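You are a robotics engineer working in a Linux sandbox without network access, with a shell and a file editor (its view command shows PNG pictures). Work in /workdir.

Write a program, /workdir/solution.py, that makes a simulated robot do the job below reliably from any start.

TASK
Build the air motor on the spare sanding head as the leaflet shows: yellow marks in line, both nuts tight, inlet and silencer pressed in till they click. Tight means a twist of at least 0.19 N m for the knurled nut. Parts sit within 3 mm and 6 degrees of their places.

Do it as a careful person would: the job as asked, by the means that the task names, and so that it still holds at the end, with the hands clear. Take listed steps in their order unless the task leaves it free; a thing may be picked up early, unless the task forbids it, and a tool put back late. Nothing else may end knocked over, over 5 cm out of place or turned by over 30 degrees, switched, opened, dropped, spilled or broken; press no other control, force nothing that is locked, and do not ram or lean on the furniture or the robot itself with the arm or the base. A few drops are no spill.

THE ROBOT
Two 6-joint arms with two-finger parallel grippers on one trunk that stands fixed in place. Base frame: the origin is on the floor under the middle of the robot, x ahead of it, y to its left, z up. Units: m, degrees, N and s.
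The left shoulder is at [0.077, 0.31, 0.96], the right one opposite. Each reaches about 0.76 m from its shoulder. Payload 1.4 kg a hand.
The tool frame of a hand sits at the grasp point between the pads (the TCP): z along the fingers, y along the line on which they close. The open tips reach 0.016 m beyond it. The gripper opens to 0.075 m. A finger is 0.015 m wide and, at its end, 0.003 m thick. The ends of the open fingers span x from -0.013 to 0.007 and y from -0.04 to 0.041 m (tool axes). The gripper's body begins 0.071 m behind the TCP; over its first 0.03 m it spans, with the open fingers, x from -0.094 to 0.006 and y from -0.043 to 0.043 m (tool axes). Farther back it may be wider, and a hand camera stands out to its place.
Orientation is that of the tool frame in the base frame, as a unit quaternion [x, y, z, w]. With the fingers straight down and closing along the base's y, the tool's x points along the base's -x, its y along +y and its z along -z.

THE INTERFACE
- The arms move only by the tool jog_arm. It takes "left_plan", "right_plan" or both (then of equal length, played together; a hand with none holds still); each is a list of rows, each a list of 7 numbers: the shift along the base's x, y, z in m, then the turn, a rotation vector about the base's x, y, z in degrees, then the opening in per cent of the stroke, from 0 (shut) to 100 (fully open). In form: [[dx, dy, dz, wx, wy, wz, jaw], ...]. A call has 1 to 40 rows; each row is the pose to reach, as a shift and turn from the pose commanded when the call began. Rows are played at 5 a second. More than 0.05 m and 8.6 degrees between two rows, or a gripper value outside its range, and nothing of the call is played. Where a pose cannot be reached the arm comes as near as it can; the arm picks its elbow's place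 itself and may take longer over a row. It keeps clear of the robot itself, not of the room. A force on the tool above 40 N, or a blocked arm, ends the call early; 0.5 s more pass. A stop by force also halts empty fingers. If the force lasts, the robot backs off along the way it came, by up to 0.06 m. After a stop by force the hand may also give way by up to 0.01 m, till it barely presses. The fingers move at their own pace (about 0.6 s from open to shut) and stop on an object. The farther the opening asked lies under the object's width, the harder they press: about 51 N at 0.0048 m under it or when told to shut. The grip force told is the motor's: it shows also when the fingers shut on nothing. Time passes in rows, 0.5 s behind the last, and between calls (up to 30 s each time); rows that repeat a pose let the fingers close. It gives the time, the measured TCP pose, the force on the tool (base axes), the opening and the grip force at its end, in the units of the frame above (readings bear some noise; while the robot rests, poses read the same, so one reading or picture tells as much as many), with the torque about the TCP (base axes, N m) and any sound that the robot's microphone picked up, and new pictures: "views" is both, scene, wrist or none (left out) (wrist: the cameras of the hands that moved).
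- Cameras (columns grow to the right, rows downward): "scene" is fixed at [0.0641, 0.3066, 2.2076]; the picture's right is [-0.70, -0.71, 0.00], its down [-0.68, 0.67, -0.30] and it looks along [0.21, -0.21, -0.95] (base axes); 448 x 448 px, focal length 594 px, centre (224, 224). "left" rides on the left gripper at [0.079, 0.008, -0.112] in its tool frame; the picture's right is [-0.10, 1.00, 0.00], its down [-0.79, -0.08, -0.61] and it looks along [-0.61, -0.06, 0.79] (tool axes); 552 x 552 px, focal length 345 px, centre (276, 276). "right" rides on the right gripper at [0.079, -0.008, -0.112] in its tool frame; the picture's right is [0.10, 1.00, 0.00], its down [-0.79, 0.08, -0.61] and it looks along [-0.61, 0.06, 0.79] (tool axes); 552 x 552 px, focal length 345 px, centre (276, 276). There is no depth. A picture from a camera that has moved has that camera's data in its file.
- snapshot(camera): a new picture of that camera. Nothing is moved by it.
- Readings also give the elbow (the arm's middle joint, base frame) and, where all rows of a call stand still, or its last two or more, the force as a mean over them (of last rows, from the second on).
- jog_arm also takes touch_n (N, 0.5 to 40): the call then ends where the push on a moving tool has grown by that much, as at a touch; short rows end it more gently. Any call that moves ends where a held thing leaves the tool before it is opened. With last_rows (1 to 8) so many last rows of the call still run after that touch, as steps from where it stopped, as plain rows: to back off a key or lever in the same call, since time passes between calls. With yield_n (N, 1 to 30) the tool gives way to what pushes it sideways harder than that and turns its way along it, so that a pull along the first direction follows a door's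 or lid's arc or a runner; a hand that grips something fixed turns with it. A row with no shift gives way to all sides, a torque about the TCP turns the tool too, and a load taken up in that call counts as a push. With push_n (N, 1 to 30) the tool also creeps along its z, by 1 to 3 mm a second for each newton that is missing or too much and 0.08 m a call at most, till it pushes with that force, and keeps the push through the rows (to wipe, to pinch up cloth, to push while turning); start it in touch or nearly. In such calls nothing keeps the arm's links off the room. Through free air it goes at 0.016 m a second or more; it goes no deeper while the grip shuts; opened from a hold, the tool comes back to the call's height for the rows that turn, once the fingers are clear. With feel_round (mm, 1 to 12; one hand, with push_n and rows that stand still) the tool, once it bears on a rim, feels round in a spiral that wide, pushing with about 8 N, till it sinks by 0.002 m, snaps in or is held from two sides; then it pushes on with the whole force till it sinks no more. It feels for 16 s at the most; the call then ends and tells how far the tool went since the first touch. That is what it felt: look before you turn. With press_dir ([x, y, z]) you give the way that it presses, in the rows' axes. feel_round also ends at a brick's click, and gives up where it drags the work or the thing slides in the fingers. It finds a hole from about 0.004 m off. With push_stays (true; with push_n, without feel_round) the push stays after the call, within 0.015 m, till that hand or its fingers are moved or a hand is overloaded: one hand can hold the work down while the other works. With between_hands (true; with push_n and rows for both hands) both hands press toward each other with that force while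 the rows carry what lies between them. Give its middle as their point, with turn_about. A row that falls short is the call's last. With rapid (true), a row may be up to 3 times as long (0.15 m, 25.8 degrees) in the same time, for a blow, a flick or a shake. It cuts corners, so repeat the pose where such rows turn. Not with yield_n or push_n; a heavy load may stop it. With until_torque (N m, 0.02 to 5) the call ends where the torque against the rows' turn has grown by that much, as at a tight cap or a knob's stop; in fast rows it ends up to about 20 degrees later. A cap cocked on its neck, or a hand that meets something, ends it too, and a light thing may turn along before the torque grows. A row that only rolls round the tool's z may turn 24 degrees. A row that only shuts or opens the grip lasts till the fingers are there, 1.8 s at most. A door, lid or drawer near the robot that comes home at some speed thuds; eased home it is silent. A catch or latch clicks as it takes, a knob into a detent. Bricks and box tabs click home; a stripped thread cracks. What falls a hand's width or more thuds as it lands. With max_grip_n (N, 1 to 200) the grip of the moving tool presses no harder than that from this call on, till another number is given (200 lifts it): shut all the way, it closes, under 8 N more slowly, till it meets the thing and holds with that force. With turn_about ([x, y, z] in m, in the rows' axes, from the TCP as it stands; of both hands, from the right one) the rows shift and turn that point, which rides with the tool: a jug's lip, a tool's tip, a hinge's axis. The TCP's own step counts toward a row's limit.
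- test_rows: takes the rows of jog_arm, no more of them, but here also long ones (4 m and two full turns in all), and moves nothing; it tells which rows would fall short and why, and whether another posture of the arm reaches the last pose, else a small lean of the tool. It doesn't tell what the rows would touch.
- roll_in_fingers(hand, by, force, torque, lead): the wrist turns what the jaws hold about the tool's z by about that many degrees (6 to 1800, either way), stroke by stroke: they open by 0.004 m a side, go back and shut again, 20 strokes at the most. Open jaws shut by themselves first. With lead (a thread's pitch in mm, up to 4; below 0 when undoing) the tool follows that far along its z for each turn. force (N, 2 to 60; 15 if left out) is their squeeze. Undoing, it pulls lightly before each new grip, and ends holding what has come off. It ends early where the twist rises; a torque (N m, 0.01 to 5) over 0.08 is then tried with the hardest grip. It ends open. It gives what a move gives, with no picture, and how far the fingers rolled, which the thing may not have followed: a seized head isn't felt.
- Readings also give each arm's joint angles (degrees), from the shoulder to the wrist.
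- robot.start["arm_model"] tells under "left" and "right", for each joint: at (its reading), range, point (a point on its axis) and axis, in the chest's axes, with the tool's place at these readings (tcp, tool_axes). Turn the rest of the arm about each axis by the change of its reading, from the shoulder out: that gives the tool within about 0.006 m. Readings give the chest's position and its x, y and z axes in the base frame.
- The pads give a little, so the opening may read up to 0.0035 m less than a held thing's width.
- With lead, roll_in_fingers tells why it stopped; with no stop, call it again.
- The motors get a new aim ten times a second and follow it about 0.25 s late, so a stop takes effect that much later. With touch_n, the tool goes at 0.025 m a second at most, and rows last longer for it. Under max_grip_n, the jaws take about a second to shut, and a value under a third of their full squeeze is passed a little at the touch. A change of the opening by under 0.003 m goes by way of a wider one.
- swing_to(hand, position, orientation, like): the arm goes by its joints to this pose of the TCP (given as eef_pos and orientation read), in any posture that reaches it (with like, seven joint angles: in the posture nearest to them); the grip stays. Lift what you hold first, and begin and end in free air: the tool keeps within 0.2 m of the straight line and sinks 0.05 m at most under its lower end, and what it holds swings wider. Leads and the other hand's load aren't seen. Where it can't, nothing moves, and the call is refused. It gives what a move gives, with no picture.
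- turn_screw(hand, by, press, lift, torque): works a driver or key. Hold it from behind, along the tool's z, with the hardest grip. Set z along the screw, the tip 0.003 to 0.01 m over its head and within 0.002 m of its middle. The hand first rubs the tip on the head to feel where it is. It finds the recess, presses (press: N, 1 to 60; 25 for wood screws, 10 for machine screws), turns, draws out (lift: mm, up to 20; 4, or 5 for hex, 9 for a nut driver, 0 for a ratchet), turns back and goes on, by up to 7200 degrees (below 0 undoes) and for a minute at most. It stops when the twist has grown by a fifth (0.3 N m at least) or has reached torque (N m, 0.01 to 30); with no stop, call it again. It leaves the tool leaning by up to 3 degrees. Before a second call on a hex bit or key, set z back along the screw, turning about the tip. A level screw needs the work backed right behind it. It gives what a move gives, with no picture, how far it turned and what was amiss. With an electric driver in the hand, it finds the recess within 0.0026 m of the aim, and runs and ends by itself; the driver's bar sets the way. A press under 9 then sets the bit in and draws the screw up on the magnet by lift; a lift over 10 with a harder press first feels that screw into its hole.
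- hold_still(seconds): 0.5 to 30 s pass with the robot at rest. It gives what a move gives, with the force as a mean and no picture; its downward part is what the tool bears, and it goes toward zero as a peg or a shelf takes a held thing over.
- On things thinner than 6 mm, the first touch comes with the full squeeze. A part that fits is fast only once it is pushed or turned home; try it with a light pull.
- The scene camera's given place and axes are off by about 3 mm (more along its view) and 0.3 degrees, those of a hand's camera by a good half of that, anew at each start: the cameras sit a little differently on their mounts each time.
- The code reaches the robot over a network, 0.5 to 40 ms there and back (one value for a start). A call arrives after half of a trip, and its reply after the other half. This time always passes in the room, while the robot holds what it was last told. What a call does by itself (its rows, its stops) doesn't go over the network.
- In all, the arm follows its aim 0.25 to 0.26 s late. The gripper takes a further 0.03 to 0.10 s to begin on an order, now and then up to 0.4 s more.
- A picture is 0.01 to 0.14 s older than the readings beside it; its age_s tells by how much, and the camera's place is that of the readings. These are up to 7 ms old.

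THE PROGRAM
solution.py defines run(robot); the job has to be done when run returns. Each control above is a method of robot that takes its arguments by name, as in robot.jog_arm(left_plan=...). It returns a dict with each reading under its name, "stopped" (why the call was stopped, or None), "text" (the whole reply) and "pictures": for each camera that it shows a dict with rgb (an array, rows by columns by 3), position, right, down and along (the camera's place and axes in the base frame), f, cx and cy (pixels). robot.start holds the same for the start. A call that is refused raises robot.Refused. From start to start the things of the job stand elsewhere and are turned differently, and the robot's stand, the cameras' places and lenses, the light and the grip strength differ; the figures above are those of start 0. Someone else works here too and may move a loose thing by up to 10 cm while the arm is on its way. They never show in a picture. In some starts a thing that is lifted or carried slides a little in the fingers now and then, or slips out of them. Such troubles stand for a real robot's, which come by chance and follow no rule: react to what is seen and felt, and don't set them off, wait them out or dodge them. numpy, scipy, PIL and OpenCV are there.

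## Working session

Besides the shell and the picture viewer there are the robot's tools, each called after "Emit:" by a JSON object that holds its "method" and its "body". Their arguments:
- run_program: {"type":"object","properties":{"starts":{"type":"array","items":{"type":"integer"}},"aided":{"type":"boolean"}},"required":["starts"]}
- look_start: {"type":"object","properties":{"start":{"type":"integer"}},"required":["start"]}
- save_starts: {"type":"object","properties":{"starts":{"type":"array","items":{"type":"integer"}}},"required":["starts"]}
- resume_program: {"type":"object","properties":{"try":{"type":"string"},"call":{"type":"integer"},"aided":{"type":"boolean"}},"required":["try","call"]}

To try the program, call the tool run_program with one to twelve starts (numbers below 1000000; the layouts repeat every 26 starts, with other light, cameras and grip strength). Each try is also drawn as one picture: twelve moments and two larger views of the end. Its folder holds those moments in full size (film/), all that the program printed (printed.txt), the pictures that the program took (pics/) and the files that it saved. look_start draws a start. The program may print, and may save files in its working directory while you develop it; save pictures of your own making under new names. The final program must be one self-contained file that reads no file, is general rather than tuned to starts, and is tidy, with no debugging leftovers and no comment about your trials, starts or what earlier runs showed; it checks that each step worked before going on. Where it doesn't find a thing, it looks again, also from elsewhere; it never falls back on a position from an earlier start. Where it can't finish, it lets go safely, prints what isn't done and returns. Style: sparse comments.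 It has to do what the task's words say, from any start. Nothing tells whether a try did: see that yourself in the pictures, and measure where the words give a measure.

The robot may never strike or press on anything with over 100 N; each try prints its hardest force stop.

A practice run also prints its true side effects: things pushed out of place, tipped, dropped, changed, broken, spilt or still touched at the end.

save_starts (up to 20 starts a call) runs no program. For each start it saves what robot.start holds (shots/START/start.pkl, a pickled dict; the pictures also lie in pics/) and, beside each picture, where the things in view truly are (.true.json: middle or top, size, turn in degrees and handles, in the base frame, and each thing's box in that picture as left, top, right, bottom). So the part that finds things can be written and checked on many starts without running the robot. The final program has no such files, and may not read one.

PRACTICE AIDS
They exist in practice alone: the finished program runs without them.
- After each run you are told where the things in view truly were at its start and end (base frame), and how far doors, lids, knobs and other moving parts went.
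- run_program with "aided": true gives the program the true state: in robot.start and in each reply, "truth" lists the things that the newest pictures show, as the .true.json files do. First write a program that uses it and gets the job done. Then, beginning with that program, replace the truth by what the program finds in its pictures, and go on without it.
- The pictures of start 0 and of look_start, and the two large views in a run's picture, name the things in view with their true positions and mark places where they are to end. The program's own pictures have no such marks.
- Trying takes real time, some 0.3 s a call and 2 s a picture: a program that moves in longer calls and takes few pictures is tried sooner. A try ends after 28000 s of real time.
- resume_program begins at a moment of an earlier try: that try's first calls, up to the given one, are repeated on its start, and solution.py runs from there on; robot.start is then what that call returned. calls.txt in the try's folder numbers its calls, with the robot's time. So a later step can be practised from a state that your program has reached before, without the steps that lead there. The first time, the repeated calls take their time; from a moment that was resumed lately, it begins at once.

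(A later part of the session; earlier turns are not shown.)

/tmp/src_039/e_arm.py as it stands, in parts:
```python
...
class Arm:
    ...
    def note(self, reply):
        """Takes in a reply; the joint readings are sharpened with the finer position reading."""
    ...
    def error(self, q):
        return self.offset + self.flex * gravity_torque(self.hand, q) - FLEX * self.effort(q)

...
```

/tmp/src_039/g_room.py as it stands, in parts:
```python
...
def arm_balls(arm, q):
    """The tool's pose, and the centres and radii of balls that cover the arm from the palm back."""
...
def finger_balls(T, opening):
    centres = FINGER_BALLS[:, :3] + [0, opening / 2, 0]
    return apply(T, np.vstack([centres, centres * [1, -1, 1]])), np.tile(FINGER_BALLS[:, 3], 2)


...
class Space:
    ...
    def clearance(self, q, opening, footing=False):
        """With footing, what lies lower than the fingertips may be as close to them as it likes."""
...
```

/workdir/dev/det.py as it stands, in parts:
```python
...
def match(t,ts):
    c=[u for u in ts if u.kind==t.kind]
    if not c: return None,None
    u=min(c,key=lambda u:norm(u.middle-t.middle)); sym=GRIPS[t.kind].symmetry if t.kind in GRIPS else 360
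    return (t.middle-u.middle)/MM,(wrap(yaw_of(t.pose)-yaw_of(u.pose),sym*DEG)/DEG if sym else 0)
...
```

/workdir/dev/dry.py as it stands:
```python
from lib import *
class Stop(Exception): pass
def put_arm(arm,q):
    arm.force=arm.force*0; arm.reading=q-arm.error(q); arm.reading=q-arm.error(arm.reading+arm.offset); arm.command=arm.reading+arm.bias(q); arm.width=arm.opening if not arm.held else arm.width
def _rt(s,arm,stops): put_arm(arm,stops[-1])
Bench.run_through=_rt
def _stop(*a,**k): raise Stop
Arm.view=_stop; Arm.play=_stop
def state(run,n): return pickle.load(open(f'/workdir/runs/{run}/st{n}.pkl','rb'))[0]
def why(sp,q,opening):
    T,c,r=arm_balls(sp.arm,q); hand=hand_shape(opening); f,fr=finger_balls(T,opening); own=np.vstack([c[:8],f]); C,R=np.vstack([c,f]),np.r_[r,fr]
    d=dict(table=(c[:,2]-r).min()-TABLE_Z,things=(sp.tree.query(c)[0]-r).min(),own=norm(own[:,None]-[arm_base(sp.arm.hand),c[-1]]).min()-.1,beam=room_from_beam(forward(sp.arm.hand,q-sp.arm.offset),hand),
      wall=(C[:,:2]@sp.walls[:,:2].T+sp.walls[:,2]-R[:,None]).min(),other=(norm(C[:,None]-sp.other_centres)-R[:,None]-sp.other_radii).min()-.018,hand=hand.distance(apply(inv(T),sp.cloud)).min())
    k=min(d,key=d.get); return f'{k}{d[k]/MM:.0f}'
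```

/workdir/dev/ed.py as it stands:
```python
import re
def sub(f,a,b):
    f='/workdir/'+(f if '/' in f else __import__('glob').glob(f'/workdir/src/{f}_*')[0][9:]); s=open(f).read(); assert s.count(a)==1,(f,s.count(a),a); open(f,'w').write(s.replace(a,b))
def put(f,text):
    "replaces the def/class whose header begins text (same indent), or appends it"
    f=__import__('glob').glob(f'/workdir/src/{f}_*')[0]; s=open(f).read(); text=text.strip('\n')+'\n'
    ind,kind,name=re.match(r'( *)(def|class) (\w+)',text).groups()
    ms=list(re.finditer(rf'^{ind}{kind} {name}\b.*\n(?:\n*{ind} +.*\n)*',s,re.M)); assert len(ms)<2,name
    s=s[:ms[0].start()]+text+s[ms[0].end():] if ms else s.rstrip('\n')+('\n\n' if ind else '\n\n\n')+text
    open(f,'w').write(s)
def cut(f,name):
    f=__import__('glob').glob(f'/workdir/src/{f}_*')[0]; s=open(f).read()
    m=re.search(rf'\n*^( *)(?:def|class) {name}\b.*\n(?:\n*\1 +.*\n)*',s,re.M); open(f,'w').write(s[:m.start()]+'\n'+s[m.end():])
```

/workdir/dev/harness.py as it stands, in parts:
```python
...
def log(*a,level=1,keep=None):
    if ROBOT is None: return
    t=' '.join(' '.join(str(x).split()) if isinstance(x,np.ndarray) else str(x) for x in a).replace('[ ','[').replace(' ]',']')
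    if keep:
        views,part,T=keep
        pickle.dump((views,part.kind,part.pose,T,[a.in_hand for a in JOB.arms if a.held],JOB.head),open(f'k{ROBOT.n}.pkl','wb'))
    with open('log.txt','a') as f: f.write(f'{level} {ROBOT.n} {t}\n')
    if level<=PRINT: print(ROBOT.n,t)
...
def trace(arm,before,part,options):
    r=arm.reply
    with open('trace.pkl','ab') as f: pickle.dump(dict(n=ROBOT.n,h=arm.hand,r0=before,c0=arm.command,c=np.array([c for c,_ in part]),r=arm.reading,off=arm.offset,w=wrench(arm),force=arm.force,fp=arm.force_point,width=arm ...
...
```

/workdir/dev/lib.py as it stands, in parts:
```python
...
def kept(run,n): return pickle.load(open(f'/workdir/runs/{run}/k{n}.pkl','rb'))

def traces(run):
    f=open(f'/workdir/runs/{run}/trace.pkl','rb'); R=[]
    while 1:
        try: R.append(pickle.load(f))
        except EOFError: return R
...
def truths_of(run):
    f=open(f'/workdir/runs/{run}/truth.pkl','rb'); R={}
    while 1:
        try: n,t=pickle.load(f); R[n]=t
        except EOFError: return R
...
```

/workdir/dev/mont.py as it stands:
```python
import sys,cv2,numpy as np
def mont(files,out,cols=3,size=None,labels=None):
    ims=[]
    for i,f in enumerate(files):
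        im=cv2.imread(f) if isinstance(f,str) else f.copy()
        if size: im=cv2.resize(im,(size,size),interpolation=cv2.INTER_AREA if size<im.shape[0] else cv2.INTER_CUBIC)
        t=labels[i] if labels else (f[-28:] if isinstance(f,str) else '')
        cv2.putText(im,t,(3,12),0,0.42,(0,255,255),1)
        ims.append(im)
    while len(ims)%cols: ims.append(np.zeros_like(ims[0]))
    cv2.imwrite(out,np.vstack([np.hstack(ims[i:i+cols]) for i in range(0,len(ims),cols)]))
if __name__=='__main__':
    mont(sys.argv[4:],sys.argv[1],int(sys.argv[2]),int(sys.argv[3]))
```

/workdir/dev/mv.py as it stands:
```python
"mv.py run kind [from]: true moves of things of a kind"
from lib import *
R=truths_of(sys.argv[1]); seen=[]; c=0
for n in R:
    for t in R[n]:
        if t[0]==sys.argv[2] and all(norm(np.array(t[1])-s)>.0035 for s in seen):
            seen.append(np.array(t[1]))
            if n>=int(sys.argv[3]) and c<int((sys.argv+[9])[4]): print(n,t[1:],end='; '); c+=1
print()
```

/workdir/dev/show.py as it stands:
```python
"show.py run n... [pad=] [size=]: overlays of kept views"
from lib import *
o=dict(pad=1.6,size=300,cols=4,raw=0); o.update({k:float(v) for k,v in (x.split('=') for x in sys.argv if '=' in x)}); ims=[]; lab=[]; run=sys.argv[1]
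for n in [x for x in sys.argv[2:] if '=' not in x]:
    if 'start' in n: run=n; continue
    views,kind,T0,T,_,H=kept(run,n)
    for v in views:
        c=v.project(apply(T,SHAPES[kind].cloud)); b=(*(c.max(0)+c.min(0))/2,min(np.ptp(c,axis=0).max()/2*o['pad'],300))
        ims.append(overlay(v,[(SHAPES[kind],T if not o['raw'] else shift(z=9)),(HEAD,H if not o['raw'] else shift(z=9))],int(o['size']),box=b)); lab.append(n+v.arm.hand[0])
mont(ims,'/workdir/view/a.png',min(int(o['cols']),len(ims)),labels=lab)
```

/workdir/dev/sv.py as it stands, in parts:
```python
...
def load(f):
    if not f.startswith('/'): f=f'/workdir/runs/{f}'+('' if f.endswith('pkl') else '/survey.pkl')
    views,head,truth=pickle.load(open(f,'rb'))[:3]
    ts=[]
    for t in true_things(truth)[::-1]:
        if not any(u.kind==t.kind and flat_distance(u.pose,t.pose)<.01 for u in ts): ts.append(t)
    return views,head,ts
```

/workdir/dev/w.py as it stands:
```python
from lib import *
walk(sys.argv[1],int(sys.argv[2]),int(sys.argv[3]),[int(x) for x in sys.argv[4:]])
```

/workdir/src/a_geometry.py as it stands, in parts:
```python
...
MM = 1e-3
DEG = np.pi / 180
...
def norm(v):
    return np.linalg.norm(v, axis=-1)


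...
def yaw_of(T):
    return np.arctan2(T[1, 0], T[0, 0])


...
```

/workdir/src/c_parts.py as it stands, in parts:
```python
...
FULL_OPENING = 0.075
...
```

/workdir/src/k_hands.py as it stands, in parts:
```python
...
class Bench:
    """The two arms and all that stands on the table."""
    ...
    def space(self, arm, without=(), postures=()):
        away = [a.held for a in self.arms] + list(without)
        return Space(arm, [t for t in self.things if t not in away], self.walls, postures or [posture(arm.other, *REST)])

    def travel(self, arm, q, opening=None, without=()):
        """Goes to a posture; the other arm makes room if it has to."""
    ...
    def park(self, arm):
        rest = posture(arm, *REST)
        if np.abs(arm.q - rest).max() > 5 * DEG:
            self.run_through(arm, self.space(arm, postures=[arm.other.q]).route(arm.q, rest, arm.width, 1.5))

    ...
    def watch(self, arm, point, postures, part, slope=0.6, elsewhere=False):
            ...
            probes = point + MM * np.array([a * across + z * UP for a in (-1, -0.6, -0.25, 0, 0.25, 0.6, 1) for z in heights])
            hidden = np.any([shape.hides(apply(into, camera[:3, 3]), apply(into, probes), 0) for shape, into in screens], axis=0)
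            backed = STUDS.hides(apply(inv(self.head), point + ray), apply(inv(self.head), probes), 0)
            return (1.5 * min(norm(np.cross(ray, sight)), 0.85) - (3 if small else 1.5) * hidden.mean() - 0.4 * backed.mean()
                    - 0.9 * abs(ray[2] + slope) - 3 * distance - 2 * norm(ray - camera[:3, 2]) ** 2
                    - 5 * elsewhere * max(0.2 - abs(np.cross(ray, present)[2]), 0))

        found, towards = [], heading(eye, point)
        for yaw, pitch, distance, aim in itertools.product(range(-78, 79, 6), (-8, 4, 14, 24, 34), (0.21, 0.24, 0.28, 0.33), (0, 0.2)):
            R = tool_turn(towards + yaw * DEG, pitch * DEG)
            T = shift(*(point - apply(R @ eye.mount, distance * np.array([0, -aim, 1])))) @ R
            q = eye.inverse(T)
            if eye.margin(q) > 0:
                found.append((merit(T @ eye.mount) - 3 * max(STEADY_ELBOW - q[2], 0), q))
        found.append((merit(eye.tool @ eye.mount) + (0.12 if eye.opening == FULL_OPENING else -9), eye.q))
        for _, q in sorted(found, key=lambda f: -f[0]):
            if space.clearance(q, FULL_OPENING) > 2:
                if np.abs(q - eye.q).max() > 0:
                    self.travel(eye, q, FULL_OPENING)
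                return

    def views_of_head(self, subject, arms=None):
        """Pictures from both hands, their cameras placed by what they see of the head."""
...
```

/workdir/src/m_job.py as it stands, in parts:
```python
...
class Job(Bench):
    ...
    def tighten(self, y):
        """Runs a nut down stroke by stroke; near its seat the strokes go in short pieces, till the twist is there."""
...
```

```bash
cd /workdir/dev; cat > t.py <<'E'
from dry import *
import re
names='m1 m2 m3 br1 br2 cam k1 k2 w f0 f1 f2 f3 f4 el up'.split()+['fi%d'%i for i in range(8)]
for f in sorted(glob.glob('/workdir/runs/0[34][0-9]*/log.txt')):
    run=f.split('/')[-2]
    for l in open(f):
        m=re.match(r'0 (\d+) STOP .*?row (\d+) \(row \d+: the arm would meet the other',l)
        if not m or not os.path.exists(f'/workdir/runs/{run}/trace.pkl'): continue
        try: J=pickle.load(open(sorted(glob.glob(f'/workdir/runs/{run}/ck*'))[0],'rb'))[0]
        except Exception: continue
        r=[r for r in traces(run) if r['n']==int(m[1])][0]
        a=[a for a in J.arms if a.hand==r['h']][0]; o=a.other; o.note(r['reply']); a.note(r['reply'])
        c=r['c'][int(m[2])-1]; out=[]
        for true in (1,0):
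            B=[]
            for arm,q in ((a,c),(o,o.reading)):
                base=arm.base
                if true: q=q+arm.error(q+arm.offset)
                else: arm.base=np.eye(4)
                T,C,R=arm_balls(arm,q); F,FR=finger_balls(T,arm.width); B.append((np.vstack([C,F]),np.r_[R,FR])); arm.base=base
            D=norm(B[0][0][:,None]-B[1][0])-B[0][1][:,None]-B[1][1]
            out.append([(names[i],names[j],round(D[i,j]/MM)) for i,j in zip(*np.unravel_index(np.argsort(D.ravel())[:2],D.shape))])
        print(run,m[1],*out)
E
python3 t.py | tr -d "',"
```

```text
030_start15 272 [(k2 fi3 -8) (k1 fi3 4)] [(k2 fi3 -18) (k1 fi3 -2)]
030_start15 285 [(k2 fi3 -18) (k1 fi3 -4)] [(k2 fi3 -26) (k1 fi3 -8)]
031_start47 174 [(k2 fi7 -11) (k2 fi6 -8)] [(k2 fi7 -13) (k2 fi6 -1)]
031_start51 572 [(f0 fi7 -8) (m3 fi7 -4)] [(m3 fi7 -10) (f0 fi7 -5)]
031_start51 576 [(cam fi4 -2) (f0 fi7 -1)] [(m3 fi7 -6) (cam fi4 -2)]
031_start51 579 [(f0 fi7 -1) (m3 fi7 6)] [(m3 fi7 0) (f0 fi7 0)]
031_start51 583 [(cam fi4 -6) (f0 fi7 0)] [(cam fi4 -7) (m3 fi7 -6)]
031_start51 586 [(m3 fi7 -5) (f0 fi7 -3)] [(m3 fi7 -10) (f0 fi7 1)]
031_start51 590 [(f0 fi7 -2) (m3 fi7 -1)] [(m3 fi7 -8) (f0 fi7 -1)]
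031_start51 595 [(f0 fi7 1) (m3 fi7 5)] [(m3 fi7 0) (f0 fi7 3)]
031_start51 599 [(cam fi4 -7) (f0 fi7 0)] [(cam fi4 -8) (m3 fi7 -7)]
031_start51 602 [(f0 fi7 -9) (m3 fi7 -4)] [(m3 fi7 -10) (f0 fi7 -5)]
031_start51 606 [(f0 fi7 -1) (m3 fi7 2)] [(m3 fi7 -5) (f0 fi7 1)]
031_start51 609 [(f0 fi7 1) (m3 fi7 8)] [(m3 fi7 3) (f0 fi7 3)]
031_start51 613 [(f0 fi7 -1) (cam fi4 -1)] [(m3 fi7 -6) (cam fi4 -1)]
031_start51 616 [(m3 fi7 -5) (f0 fi7 -3)] [(m3 fi7 -10) (f0 fi7 1)]
031_start51 620 [(f0 fi7 -3) (m3 fi7 0)] [(m3 fi7 -8) (f0 fi7 -2)]
031_start51 625 [(f0 fi7 -8) (m3 fi7 -4)] [(m3 fi7 -10) (f0 fi7 -5)]
031_start51 629 [(f0 fi7 -2) (cam fi4 -2)] [(m3 fi7 -7) (cam fi4 -2)]
031_start51 632 [(f0 fi7 -1) (m3 fi7 7)] [(m3 fi7 0) (f0 fi7 0)]
031_start51 636 [(cam fi4 -3) (f0 fi7 1)] [(m3 fi7 -5) (cam fi4 -3)]
031_start51 639 [(f0 fi7 -9) (m3 fi7 -4)] [(m3 fi7 -9) (f0 fi7 -6)]
031_start51 643 [(cam fi4 -2) (f0 fi7 -1)] [(m3 fi7 -7) (cam fi4 -2)]
031_start51 646 [(m3 fi7 -5) (f0 fi7 -3)] [(m3 fi7 -10) (f0 fi7 1)]
031_start51 650 [(m3 fi7 -2) (f0 fi7 0)] [(m3 fi7 -8) (f0 fi7 3)]
031_start51 655 [(f0 fi7 -9) (m3 fi7 -4)] [(m3 fi7 -10) (f0 fi7 -5)]
031_start51 659 [(m3 fi7 -1) (f0 fi7 0)] [(m3 fi7 -7) (f0 fi7 2)]
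031_start51 662 [(f0 fi7 0) (m3 fi7 4)] [(m3 fi7 -1) (f0 fi7 3)]
031_start51 666 [(cam fi4 -9) (f0 k2 0)] [(cam fi4 -10) (m3 fi7 -8)]
031_start51 669 [(f0 fi7 0) (m3 fi7 4)] [(m3 fi7 -3) (f0 fi7 2)]
031_start51 673 [(cam fi4 -7) (m3 fi7 0)] [(m3 fi7 -7) (cam fi4 -7)]
031_start51 676 [(m3 fi7 -5) (f0 fi7 -3)] [(m3 fi7 -10) (f0 fi7 1)]
031_start51 680 [(f0 fi7 -1) (m3 fi7 -1)] [(m3 fi7 -8) (f0 fi7 0)]
031_start51 685 [(f0 fi7 -9) (m3 fi7 -4)] [(m3 fi7 -10) (f0 fi7 -5)]
031_start51 689 [(cam fi4 -3) (f0 fi7 0)] [(m3 fi7 -7) (cam fi4 -3)]
031_start51 692 [(f0 fi7 0) (m3 fi7 5)] [(m3 fi7 -1) (f0 fi7 2)]
031_start51 696 [(cam fi4 -8) (f0 k2 1)] [(cam fi4 -9) (m3 fi7 -7)]
031_start51 699 [(f0 fi7 -9) (m3 fi7 -4)] [(m3 fi7 -9) (f0 fi7 -6)]
031_start51 703 [(f0 fi7 -2) (cam fi4 0)] [(m3 fi7 -6) (f0 fi7 -2)]
031_start51 706 [(m3 fi7 -5) (f0 fi7 -3)] [(m3 fi7 -10) (f0 fi7 1)]
031_start51 710 [(f0 fi7 -2) (m3 fi7 -1)] [(m3 fi7 -7) (f0 fi7 1)]
031_start51 715 [(f0 fi7 -8) (m3 fi7 -4)] [(m3 fi7 -10) (f0 fi7 -5)]
031_start51 719 [(f0 fi7 -2) (cam fi4 0)] [(m3 fi7 -6) (f0 fi7 -1)]
031_start51 722 [(f0 fi7 -2) (m3 fi7 5)] [(m3 fi7 -1) (f0 fi7 -1)]
031_start51 726 [(cam fi4 -6) (f0 fi7 0)] [(cam fi4 -7) (m3 fi7 -6)]
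031_start51 729 [(f0 fi7 -9) (m3 fi7 -4)] [(m3 fi7 -9) (f0 fi7 -6)]
031_start51 733 [(cam fi4 -2) (f0 fi7 0)] [(m3 fi7 -6) (cam fi4 -3)]
031_start51 736 [(m3 fi7 -5) (f0 fi7 -3)] [(m3 fi7 -10) (f0 fi7 1)]
031_start51 740 [(f0 fi7 -3) (m3 fi7 -1)] [(m3 fi7 -8) (f0 fi7 -1)]
031_start51 745 [(f0 fi7 -1) (m3 fi7 6)] [(m3 fi7 0) (f0 fi7 2)]
031_start51 749 [(cam fi4 -8) (f0 k2 -1)] [(cam fi4 -10) (m3 fi7 -7)]
031_start51 752 [(f0 fi7 0) (m3 fi7 5)] [(m3 fi7 -1) (f0 fi7 1)]
031_start51 756 [(cam fi4 -7) (f0 k2 2)] [(cam fi4 -8) (m3 fi7 -6)]
031_start51 759 [(f0 fi7 -9) (m3 fi7 -3)] [(m3 fi7 -9) (f0 fi7 -6)]
031_start51 763 [(cam fi4 -1) (f0 fi7 0)] [(m3 fi7 -6) (cam fi4 -2)]
031_start51 766 [(m3 fi7 -5) (f0 fi7 -3)] [(m3 fi7 -10) (f0 fi7 1)]
031_start51 770 [(m3 fi7 -3) (f0 fi7 0)] [(m3 fi7 -9) (f0 fi7 3)]
031_start51 775 [(f0 fi7 -9) (m3 fi7 -4)] [(m3 fi7 -9) (f0 fi7 -5)]
031_start51 779 [(m3 fi7 -1) (f0 fi7 1)] [(m3 fi7 -7) (f0 fi7 3)]
031_start51 782 [(f0 fi7 -9) (m3 fi7 -4)] [(m3 fi7 -9) (f0 fi7 -5)]
031_start51 786 [(cam fi4 -2) (f0 fi7 -1)] [(m3 fi7 -8) (cam fi4 -2)]
031_start51 793 [(cam fi4 -16) (cam fi5 -2)] [(cam fi4 -16) (cam fi5 -5)]
031_start51 803 [(f0 fi7 -4) (m3 fi7 0)] [(m3 fi7 -5) (f0 fi7 0)]
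031_start51 807 [(m3 fi7 -4) (f0 fi7 -2)] [(m3 fi7 -9) (f0 fi7 2)]
031_start51 810 [(f0 fi7 -1) (m3 fi7 6)] [(m3 fi7 2) (f0 fi7 3)]
031_start51 819 [(f0 fi7 -4) (m3 fi7 0)] [(m3 fi7 -5) (f0 fi7 0)]
031_start51 821 [(f0 fi7 -5) (m3 fi7 -1)] [(m3 fi7 -6) (f0 fi7 -1)]
031_start51 825 [(m3 fi7 -6) (f0 fi7 -4)] [(m3 fi7 -12) (f0 fi7 0)]
031_start51 831 [(f0 fi7 -4) (m3 fi7 0)] [(m3 fi7 -5) (f0 fi7 0)]
031_start51 833 [(f0 fi7 -4) (m3 fi7 -1)] [(m3 fi7 -6) (f0 fi7 0)]
031_start51 837 [(m3 fi7 -6) (f0 fi7 -4)] [(m3 fi7 -12) (f0 fi7 -1)]
031_start51 842 [(f0 fi7 -4) (m3 fi7 0)] [(m3 fi7 -5) (f0 fi7 0)]
031_start51 846 [(m3 fi7 -6) (f0 fi7 -4)] [(m3 fi7 -12) (f0 fi7 0)]
031_start51 849 [(f0 fi7 -9) (m3 fi7 -4)] [(m3 fi7 -9) (f0 fi7 -5)]
031_start51 853 [(cam fi4 -3) (f0 fi7 1)] [(m3 fi7 -6) (cam fi4 -3)]
031_start51 856 [(f0 fi7 1) (m3 fi7 7)] [(m3 fi7 0) (f0 fi7 2)]
031_start51 860 [(cam fi4 -7) (f0 k2 1)] [(cam fi4 -9) (m3 fi7 -5)]
031_start51 863 [(m3 fi7 -5) (f0 fi7 -3)] [(m3 fi7 -10) (f0 fi7 1)]
031_start51 867 [(m3 fi7 -3) (f0 fi7 0)] [(m3 fi7 -9) (f0 fi7 3)]
031_start51 872 [(f0 fi7 0) (m3 fi7 2)] [(m3 fi7 -2) (f0 fi7 4)]
031_start51 876 [(m3 fi7 -3) (f0 fi7 0)] [(m3 fi7 -9) (f0 fi7 3)]
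031_start51 879 [(f0 fi7 -9) (m3 fi7 -4)] [(m3 fi7 -9) (f0 fi7 -6)]
031_start51 883 [(cam fi4 -3) (f0 fi7 -1)] [(m3 fi7 -8) (cam fi4 -2)]
031_start51 886 [(m3 fi7 -5) (f0 fi7 -3)] [(m3 fi7 -10) (f0 fi7 1)]
031_start51 890 [(m3 fi7 -3) (f0 fi7 -1)] [(m3 fi7 -8) (f0 fi7 2)]
031_start51 893 [(m3 fi7 -5) (f0 fi7 -3)] [(m3 fi7 -10) (f0 fi7 0)]
031_start51 897 [(f0 fi7 -3) (m3 fi7 1)] [(m3 fi7 -7) (f0 fi7 -2)]
031_start51 902 [(f0 fi7 -2) (m3 fi7 5)] [(m3 fi7 -1) (f0 fi7 0)]
031_start51 906 [(cam fi4 -7) (f0 fi7 -1)] [(cam fi4 -10) (m3 fi7 -7)]
031_start51 909 [(f0 fi7 -1) (m3 fi7 5)] [(m3 fi7 -1) (f0 fi7 1)]
031_start51 913 [(cam fi4 -6) (f0 fi7 1)] [(cam fi4 -7) (m3 fi7 -7)]
031_start51 916 [(f0 fi7 -9) (m3 fi7 -4)] [(m3 fi7 -9) (f0 fi7 -6)]
031_start51 920 [(f0 fi7 -1) (cam fi4 -1)] [(m3 fi7 -6) (cam fi4 -1)]
031_start51 923 [(m3 fi7 -5) (f0 fi7 -3)] [(m3 fi7 -10) (f0 fi7 1)]
031_start51 927 [(f0 fi7 -2) (m3 fi7 0)] [(m3 fi7 -7) (f0 fi7 0)]
031_start51 932 [(f0 fi7 -8) (m3 fi7 -4)] [(m3 fi7 -10) (f0 fi7 -5)]
031_start51 936 [(cam fi4 -2) (f0 fi7 -2)] [(m3 fi7 -8) (cam fi4 -2)]
031_start51 939 [(f0 fi7 0) (m3 fi7 6)] [(m3 fi7 0) (f0 fi7 2)]
031_start51 943 [(cam fi4 -10) (f0 k2 -1)] [(cam fi4 -12) (m3 fi7 -7)]
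031_start51 946 [(f0 fi7 1) (m3 fi7 7)] [(m3 fi7 0) (f0 fi7 2)]
031_start51 950 [(cam fi4 -9) (f0 k2 1)] [(cam fi4 -10) (m3 fi7 -5)]
031_start51 953 [(m3 fi7 -5) (f0 fi7 -3)] [(m3 fi7 -10) (f0 fi7 1)]
031_start51 957 [(m3 fi7 -2) (f0 fi7 -2)] [(m3 fi7 -9) (f0 fi7 0)]
031_start51 962 [(f0 fi7 -8) (m3 fi7 -4)] [(m3 fi7 -10) (f0 fi7 -5)]
031_start51 966 [(cam fi4 -2) (f0 fi7 -1)] [(m3 fi7 -7) (cam fi4 -2)]
031_start51 969 [(f0 fi7 0) (m3 fi7 6)] [(m3 fi7 0) (f0 fi7 2)]
031_start51 973 [(cam fi4 -10) (f0 k2 -1)] [(cam fi4 -12) (m3 fi7 -7)]
031_start51 976 [(f0 fi7 2) (m3 fi7 6)] [(m3 fi7 0) (f0 fi7 3)]
031_start51 980 [(cam fi4 -9) (f0 k2 2)] [(cam fi4 -10) (m3 fi7 -6)]
031_start51 983 [(m3 fi7 -5) (f0 fi7 -3)] [(m3 fi7 -10) (f0 fi7 1)]
031_start51 987 [(m3 fi7 -2) (f0 fi7 -1)] [(m3 fi7 -9) (f0 fi7 1)]
031_start51 992 [(f0 fi7 -8) (m3 fi7 -4)] [(m3 fi7 -10) (f0 fi7 -5)]
031_start51 996 [(cam fi4 -3) (f0 fi7 -1)] [(m3 fi7 -7) (cam fi4 -2)]
031_start51 999 [(f0 fi7 0) (m3 fi7 6)] [(m3 fi7 -1) (f0 fi7 1)]
031_start51 1003 [(cam fi4 -4) (m3 fi7 1)] [(m3 fi7 -6) (cam fi4 -4)]
031_start51 1006 [(f0 fi7 -9) (m3 fi7 -4)] [(m3 fi7 -9) (f0 fi7 -6)]
031_start51 1010 [(cam fi4 -3) (f0 fi7 0)] [(m3 fi7 -7) (cam fi4 -2)]
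031_start51 1013 [(m3 fi7 -5) (f0 fi7 -3)] [(m3 fi7 -10) (f0 fi7 1)]
031_start51 1017 [(f0 fi7 -1) (m3 fi7 -1)] [(m3 fi7 -7) (f0 fi7 2)]
031_start51 1022 [(f0 fi7 1) (m3 fi7 6)] [(m3 fi7 1) (f0 fi7 4)]
031_start51 1026 [(cam fi4 -6) (f0 fi7 -1)] [(m3 fi7 -8) (cam fi4 -7)]
031_start51 1029 [(f0 fi7 0) (m3 fi7 6)] [(m3 fi7 0) (f0 fi7 1)]
031_start51 1033 [(cam fi4 -6) (f0 fi7 1)] [(cam fi4 -7) (m3 fi7 -6)]
031_start51 1036 [(f0 fi7 1) (m3 fi7 6)] [(m3 fi7 0) (f0 fi7 2)]
031_start51 1040 [(cam fi4 -9) (f0 k2 1)] [(cam fi4 -11) (m3 fi7 -5)]
031_start51 1043 [(m3 fi7 -5) (f0 fi7 -3)] [(m3 fi7 -10) (f0 fi7 1)]
031_start51 1047 [(f0 fi7 -1) (m3 fi7 -1)] [(m3 fi7 -8) (f0 fi7 0)]
031_start51 1052 [(f0 fi7 1) (m3 fi7 5)] [(m3 fi7 -1) (f0 fi7 4)]
031_start51 1056 [(cam fi4 -9) (f0 k2 -1)] [(cam fi4 -11) (m3 fi7 -8)]
031_start51 1059 [(f0 fi7 7) (m3 fi7 12)] [(m3 fi7 6) (f0 fi7 8)]
031_start51 1063 [(cam fi4 -9) (f0 k2 0)] [(cam fi4 -10) (m3 fi7 -7)]
031_start51 1066 [(f0 fi7 7) (m3 fi7 12)] [(m3 fi7 6) (f0 fi7 8)]
031_start51 1070 [(cam fi4 -8) (f0 k2 0)] [(cam fi4 -9) (m3 fi7 -7)]
031_start51 1073 [(m3 fi7 -5) (f0 fi7 -3)] [(m3 fi7 -10) (f0 fi7 1)]
031_start51 1077 [(m3 fi7 -2) (f0 fi7 0)] [(m3 fi7 -8) (f0 fi7 3)]
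031_start51 1082 [(f0 fi7 -9) (m3 fi7 -4)] [(m3 fi7 -9) (f0 fi7 -5)]
031_start51 1086 [(cam fi4 -3) (f0 fi7 0)] [(m3 fi7 -7) (cam fi4 -3)]
031_start51 1089 [(f0 fi7 0) (m3 fi7 6)] [(m3 fi7 0) (f0 fi7 1)]
031_start51 1093 [(cam fi4 -6) (f0 fi7 1)] [(cam fi4 -7) (m3 fi7 -6)]
031_start51 1096 [(m3 fi7 -5) (f0 fi7 -3)] [(m3 fi7 -10) (f0 fi7 1)]
032_start54 828 [(k2 fi3 -8) (k1 fi3 4)] [(k2 fi3 -16) (k1 fi3 -2)]
032_start54 852 [(k2 fi3 -16) (k1 fi3 -5)] [(k2 fi3 -22) (k1 fi3 -8)]
032_start54 855 [(k2 fi3 -17) (k1 fi3 -7)] [(k2 fi3 -21) (k1 fi3 -9)]
032_start54 860 [(k2 fi3 -15) (k1 fi3 -3)] [(k2 fi3 -21) (k1 fi3 -8)]
032_start54 863 [(k2 fi3 -16) (k1 fi3 -5)] [(k2 fi3 -20) (k1 fi3 -8)]
032_start54 868 [(k2 fi3 -13) (k1 fi3 -2)] [(k2 fi3 -18) (k1 fi3 -6)]
032_start54 871 [(k2 fi3 -16) (k1 fi3 0)] [(k2 fi3 -29) (k1 fi3 -9)]
032_start54 877 [(k2 fi3 -18) (k1 fi3 -5)] [(k2 fi3 -28) (k1 fi3 -12)]
037_start107 671 [(cam fi4 -12) (m3 fi7 1)] [(cam fi4 -17) (m3 fi7 -4)]
037_start84 738 [(f4 k2 31) (el k2 39)] [(f4 k2 26) (f4 fi7 32)]
039_start118 911 [(k2 fi3 -28) (k1 fi3 -17)] [(k2 fi3 -25) (k1 fi3 -16)]
041_start124 712 [(fi1 w -10) (fi2 w -5)] [(fi1 w -14) (fi2 w -11)]
044_start133 524 [(m3 fi7 -5) (cam fi4 -2)] [(m3 fi7 -9) (cam fi4 -8)]
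044_start136 674 [(f4 k2 21) (f3 k2 23)] [(f3 k2 14) (f4 k2 17)]
044_start141 608 [(k2 fi3 0) (k2 fi7 31)] [(k2 fi3 -10) (k1 fi3 24)]
044_start148 651 [(k2 fi3 -3) (k1 fi3 29)] [(k2 fi3 -4) (k1 fi3 28)]
```

```bash
cd /workdir/dev; ./lg 044_start138 60 900 0 | grep -B3 -A3 TROUBLE | cut -c1-110;  ./lg 044_start140 60 900 0 | grep -B2 -A2 TROUBLE | cut -c1-110; ./lg 044_start141 60 900 0 | grep -B2 -A2 "TROUBLE the wa" | cut -c1-110; ./lg 044_start151 60 1300 0 | grep "RAKE\|DETOUR\|ASIDE\|PRESS" | cut -c1-130; python3 mv.py 044_start151 block 0
```

```text
159 FETCH cylinder [.41 .178 .74] right 1.35 pitch 45
183 STEP 5 291 None
183 FETCH vane [.441 .379 .746] left 1.82 pitch 25
259 TROUBLE the vane did not go in
285 STEP 6 746 None
285 FETCH vane [.471 .379 .747] left 1.78 pitch 35
312 STEP 7 822 None
206 STEP 6 331 None
206 FETCH vane [.451 .39 .751] left 1.82 pitch 25
215 TROUBLE the fingers missed the vane
256 STOCK missing [] []
256 FETCH vane [.451 .389 .746] left 1.82 pitch 25
--
355 STEP 10 729 None
355 DETOUR plate [.537 -.128 .74] [.43 -.2] 0 right .12
377 TROUBLE the fingers missed the plate
419 STOCK missing [] []
419 DETOUR plate [.531 -.13 .74] [.43 -.2] 0 right .88
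442 FETCH plate [.425 -.2 .74] right 1.39 pitch 40
444 TROUBLE the plate is not where it was
483 STOCK missing [] []
483 FETCH plate [.483 -.194 .74] right 1.33 pitch 35
461 STEP 14 1031 None
461 FETCH washer [.378 -.478 .756] right 1.94 pitch 0
539 TROUBLE the washer did not go in
584 STEP 15 1306 None
584 FETCH nut [.475 -.268 .74] right 1.91 pitch 0
111 ASIDE silencer [.365 -.293 .75] [.32 -.18] right 1.9
336 RAKE plate [.74 .222] 12 [.743 .165] [.751 .229] [-13. 79. 46. 11. -7. -97.] expect [.741 .276] 21
384 RAKE plate [.747 .245] 11 [.768 .192] [.755 .255] [-8. 84. 40 7. 8. 97.] expect [.727 .294] 24
430 RAKE plate [.747 .245] 12 [.767 .192] [.755 .255] [-8. 84. 41. 7. 8. 97.] expect [.727 .294] 24
476 RAKE plate [.737 .278] 11 [.758 .225] [.745 .287] [-5. 78. 52. 1. 8. 97.] expect [.718 .327] 23
520 RAKE plate [.729 .315] 10 [.773 .285] [.714 .286] [0 82. 44. 6. 8. 97.] expect [.699 .33] -21
565 RAKE plate [.707 .318] -4 [.738 .271] [.687 .31] [3. 75. 58. -2. -8. 83.] expect [.682 .358] -27
609 RAKE plate [.69 .329] -20 [.706 .275] [.674 .319] [-5. 70 58. 18. -6. -97.] expect [.678 .367] -38
653 RAKE plate [.686 .345] -31 [.705 .302] [.658 .329] [-3. 70 59. 18. -6. -97.] expect [.668 .369] -61
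697 DETOUR plate [.672 .356 .74] [.38 .12] 0 left 1.01
770 RAKE cover [.604 -.253] -137 [.612 -.207] [.584 -.233] [3. 55. 111. -40 31. 110] expect [.595 -.272] -118
4 ([0.561, 0.25, 0.754], [0.74, 0.768], -82.0); 613 ([0.55, 0.256, 0.754], [0.74, 0.768], -78.0); 
```

```bash
cd /workdir/dev; cat > t.py <<'E'
from dry import *
import lib
lib.log=lambda *a,**k:0
for run,k,y in (('044_start141',16,36),('044_start148',18,-36),('044_start133',16,36),('044_start136',18,-36)):
    J=pickle.load(open(glob.glob(f'/workdir/runs/{run}/ck{k}_*')[0],'rb'))[0]
    ow=Bench.watch
    def w(s,arm,point,postures,part,*a,**kw):
        e=arm.other; q0=e.q; ow(s,arm,point,postures,part,*a,**kw); sp=s.space(e,[part],postures)
        print(run,arm.hand,'moved',np.abs(e.q-q0).max().round(2),'clear',round(sp.clearance(e.q,FULL_OPENING),2),why(sp,e.q,FULL_OPENING),(e.q/DEG).round(),len(postures)); raise Stop
    Job.watch=w
    try: J.tighten(y)
    except Stop: pass
E
python3 t.py; python3 w.py 044_start141 602 606 | cut -c1-80
```

```text
044_start141 right moved 0.0 clear -1.34 other-12 [-20.  33.  69.  76. -33. -86.] 20
044_start148 right moved 0.0 clear -1.68 other-15 [-22.  43.  56.  80. -34. -87.] 20
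044_start133 right moved 0.0 clear -4.8 other-43 [-35.   8. 109.  30.   4.   7.] 20
044_start136 right moved 0.0 clear -0.13 other-1 [-65.   9. 102.  46.  24.  45.] 20
604 r follow 18 [  0.9  34.4 188.2] [36 41 58 82  1 -1] [2.3 1.4 0.9] 34.6 
605 r follow 8 [ -0.5  35.3 151.2] [36 41 66 74  1 -1] [1.8 1.  0.2] 34.6 
606 r follow 14 [ -0.   34.3 151.6] [42 32 80 69  0 72] [ 0.2 -0.5  0.2] 34.6 
```

```bash
cd /workdir/dev; python3 - <<'E'
from ed import *
sub('k','''                    self.travel(eye, q, FULL_OPENING)
                return
''','''                    self.travel(eye, q, FULL_OPENING)
                return
        self.park(eye)
''')
sub('k','(0.21, 0.24, 0.28, 0.33)','(0.21, 0.24, 0.28, 0.33, 0.39)')
E
python3 t.py; ./lg 044_start138 190 285 2 | grep "engage\|mate\|rotor\|TROUB" | cut -c1-70 | paste - - | head -24; ./lg 044_start140 206 215 2 | grep -v land| cut -c1-100;  python3 mv.py 044_start138 rotor 150 12
```

```text
044_start141 right moved 0.78 clear 3.23 other29 [-27.  -4. 105.  61. -16. -42.] 20
044_start148 right moved 0.65 clear 2.15 other19 [-25.   9.  93.  64. -20. -52.] 20
044_start133 right moved 1.02 clear 4.0 other46 [ -6.  17.  95.  49. -28. -52.] 20
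044_start136 right moved 1.78 clear 2.41 other22 [-21.  20.  78.  70. -21. -58.] 20
194 mate [.4 .5 -.1 .1 -.1 0] .62 335	194 engage [1.2 .8 -10.5 .4 2.7 -.2] .4
198 mate [-.2 0 .1 .1 -.1 1.6] .69 302	198 engage [-.3 -1.3 .6 .2 1.9 .7] .6
202 mate [0 .1 0 .1 -.1 -.1] .7 303	202 engage [1.3 -.1 -.8 .2 -.1 -.3] .5
206 mate [-.4 0 0 .1 -.1 -.2] .68 303	206 engage [.1 -.2 .3 0 .5 -.2] .5
210 mate [-.4 -.1 .1 .1 -.1 2.6] .73 304	210 engage [-.4 -1.1 .8 .1 .7 2.2] .4
216 mate [-.1 0 .1 0 0 -.3] .7 367	216 engage [1.4 .7 -8.7 -.6 -1.4 3.5] .4
220 mate [.2 0 -.2 0 -.1 .2] .66 328	220 engage [.7 1.5 -.2 .2 -.2 -.1] .3
224 mate [-.2 -.3 0 0 0 2.2] .7 329	224 engage [.2 -1.1 1.3 -.2 -.5 2.2] .5
228 mate [-.1 .1 .1 0 0 2.9] .76 323	228 engage [-.1 .2 2. -.2 .2 3.1] .5
232 mate [0 0 0 0 0 .2] .7 312	232 engage [2.3 -.7 -.2 .2 -.6 0] .4
238 mate [0 -.2 .1 .1 -.1 -1.] .76 337	238 engage [2.9 .8 -9.6 -.2 -1.2 8.] .3
242 mate [0 .3 0 0 -.1 2.] .74 301	242 engage [.2 -1.3 .4 0 2.9 1.8] .4
246 mate [-.1 -.2 .1 0 -.1 1.7] .72 302	246 engage [0 -1.2 .8 -.2 1.2 1.7] .6
250 mate [.1 .1 0 0 -.1 -.4] .76 300	250 engage [-.1 -1.3 .6 -.5 -.1 -.3] .5
254 mate [-.1 0 0 0 0 .9] .76 301	254 engage [-.3 -1.4 1. -.1 .1 .6] .5
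258 mate [0 .1 -.1 0 0 -.1] .76 297	258 engage [0 .1 .4 .8 -2.4 -.9] .6
259 TROUBLE the vane did not go in	265 mate [0 .2 .1 0 .1 -1.7] .75 198
265 rotor -87 [.06 .01 .09 .11 .04] [.01 .01 .06 .05 .01]	271 mate [.1 -.3 -.2 .1 0 1.3] .73 351
271 engage [3.7 -1. -9.1 -.2 -1.4 1.5] .4	275 mate [0 1. -.1 0 0 2.5] .69 303
275 engage [.7 -.9 6.9 -.6 0 2.3] .5	275 turn rotor -87 -79
285 mate [.6 -1.4 0 0 -.1 4.5] .74 338	285 rotor -158 [1. .05 .03 .01 0] [.01 .07 .05 0 .02]
206 mate [.4 -.9 0 0 -.1 1.4] .79 341
206 rotor 126 [.09 1. .04 .04 0] [.03 .02 .09 .03 .02]
206 STEP 6 331 None
206 FETCH vane [.451 .39 .751] left 1.82 pitch 25
208 relocate vane [1.6 -1. 0 .2 1.3 .1] .53 41
210 relocate vane [.6 -.5 0 -.2 .4 -.3] .43 37
210 pick miss [-.5 1.7 -1.3] [-.2 .1 0]
212 relocate vane [.2 -.4 0 -.3 .1 -.1] .35 37
212 pick miss [-1.5 .1 .4] [-.4 -.2 .1]
213 width .0 22.5 34.1
215 TROUBLE the fingers missed the vane
150 ([0.386, 0.001, 0.874], [0.859, 0.89], -169.0); 153 ([0.39, -0.001, 0.852], [0.837, 0.867], -169.0); 154 ([0.39, -0.002, 0.835], [0.82, 0.85], -170.0); 
```

```bash
cd /workdir/dev; python3 - <<'E'
from lib import *
R=truths_of('044_start138')
for n in (194,198,202,206,210,220,224,228,232,242,246,250,254,258,275):
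    views,kind,T0,T,_,H=kept('044_start138',n)
    ro=[t for t in R[n] if t[0]=='rotor']; va=[t for t in R[n] if t[0]=='vane' and t[1][2]>.8]
    print(n,kind,ro[0][1:] if ro else '',va[0][1:] if va else '', round(yaw_of(T)/DEG))
R=truths_of('044_start140')
for n in (183,187,190,191,192,208): print(n,[t[1] for t in R.get(n,[]) if t[0]=='vane'])
E
./lg 044_start140 178 192 1 | cut -c1-100; python3 w.py 044_start138 195 197;  python3 show.py 044_start138 206 228 044_start140 208 212 pad=1.5 size=300 cols=6
```

```text
194 vane ([0.39, -0.002, 0.835], [0.82, 0.85], -170.0) ([0.386, -0.018, 0.875], [0.86, 0.89], -86.0) 83
198 vane ([0.39, -0.002, 0.835], [0.82, 0.85], -169.0) ([0.389, -0.016, 0.863], [0.848, 0.878], -86.0) 83
202 vane ([0.39, -0.002, 0.835], [0.82, 0.85], -169.0) ([0.388, -0.017, 0.864], [0.849, 0.879], -86.0) 84
206 vane ([0.39, -0.002, 0.835], [0.82, 0.85], -169.0) ([0.389, -0.017, 0.863], [0.848, 0.878], -87.0) 84
210 vane ([0.389, -0.002, 0.835], [0.82, 0.85], -167.0) ([0.389, -0.017, 0.863], [0.848, 0.878], -87.0) 84
220 vane ([0.389, -0.002, 0.835], [0.82, 0.85], -167.0) ([0.388, -0.019, 0.864], [0.849, 0.879], -85.0) 86
224 vane ([0.389, -0.002, 0.835], [0.82, 0.85], -164.0) ([0.389, -0.017, 0.863], [0.848, 0.878], -85.0) 86
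228 vane ([0.389, -0.002, 0.835], [0.82, 0.85], -162.0) ([0.39, -0.018, 0.862], [0.847, 0.877], -84.0) 88
232 vane ([0.389, -0.002, 0.835], [0.82, 0.85], -161.0) ([0.388, -0.017, 0.864], [0.849, 0.879], -81.0) 92
242 vane ([0.389, -0.002, 0.835], [0.82, 0.85], -161.0) ([0.39, -0.016, 0.863], [0.848, 0.877], -82.0) 91
246 vane ([0.389, -0.002, 0.835], [0.82, 0.85], -159.0) ([0.391, -0.017, 0.862], [0.847, 0.877], -81.0) 93
250 vane ([0.389, -0.002, 0.835], [0.82, 0.85], -159.0) ([0.391, -0.017, 0.863], [0.848, 0.878], -80.0) 94
254 vane ([0.389, -0.002, 0.835], [0.82, 0.85], -158.0) ([0.391, -0.017, 0.862], [0.847, 0.877], -80.0) 94
258 vane ([0.389, -0.002, 0.835], [0.82, 0.85], -158.0) ([0.391, -0.018, 0.864], [0.849, 0.879], -80.0) 96
275 vane ([0.389, -0.002, 0.835], [0.82, 0.85], -156.0) ([0.391, -0.016, 0.857], [0.842, 0.872], -82.0) 95
183 [[0.389, 0.374, 0.761], [0.42, 0.381, 0.761], [0.451, 0.388, 0.761], [0.483, 0.394, 0.761], [0.514, 0.401, 0.761]]
187 [[0.389, 0.374, 0.761], [0.421, 0.38, 0.801], [0.451, 0.387, 0.761], [0.483, 0.394, 0.761], [0.514, 0.401, 0.761]]
190 [[0.389, 0.374, 0.761], [0.438, 0.032, 0.868], [0.451, 0.387, 0.761], [0.483, 0.394, 0.761], [0.514, 0.401, 0.761]]
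191 [[0.389, 0.374, 0.761], [0.438, 0.032, 0.868], [0.451, 0.387, 0.761], [0.483, 0.394, 0.761], [0.514, 0.401, 0.761]]
192 [[0.389, 0.374, 0.761], [0.438, 0.032, 0.868], [0.514, 0.401, 0.761]]
208 [[0.389, 0.374, 0.761], [0.451, 0.387, 0.761], [0.483, 0.394, 0.761], [0.514, 0.401, 0.761]]
179 inspect [0 -.1 .3 .1 .2 .1] .87 381
179 STEP 5 249 None
179 FETCH vane [.415 .382 .751] left 1.84 pitch 20
183 pick miss [-1.6 .8 -1.1] [.2 -2.3 -1.6]
185 pick miss [-1.7 .3 .9] [-.3 -.5 -1.1]
186 width 9.8 21.3 26.4
192 engage [-2.3 2.4 -4.4 .3 2.1 .3] .3
195 l follow 7 [  2.8 -17.2 136.7] [-44  38  75  49  12  36] [-1.1  0.4 -1.1] 9.9 
196 l rub 37 [  1.8 -14.6 131.8] [-44  38  77  48  13  36] [-0.1  0.3  1.6] 9.9 
```

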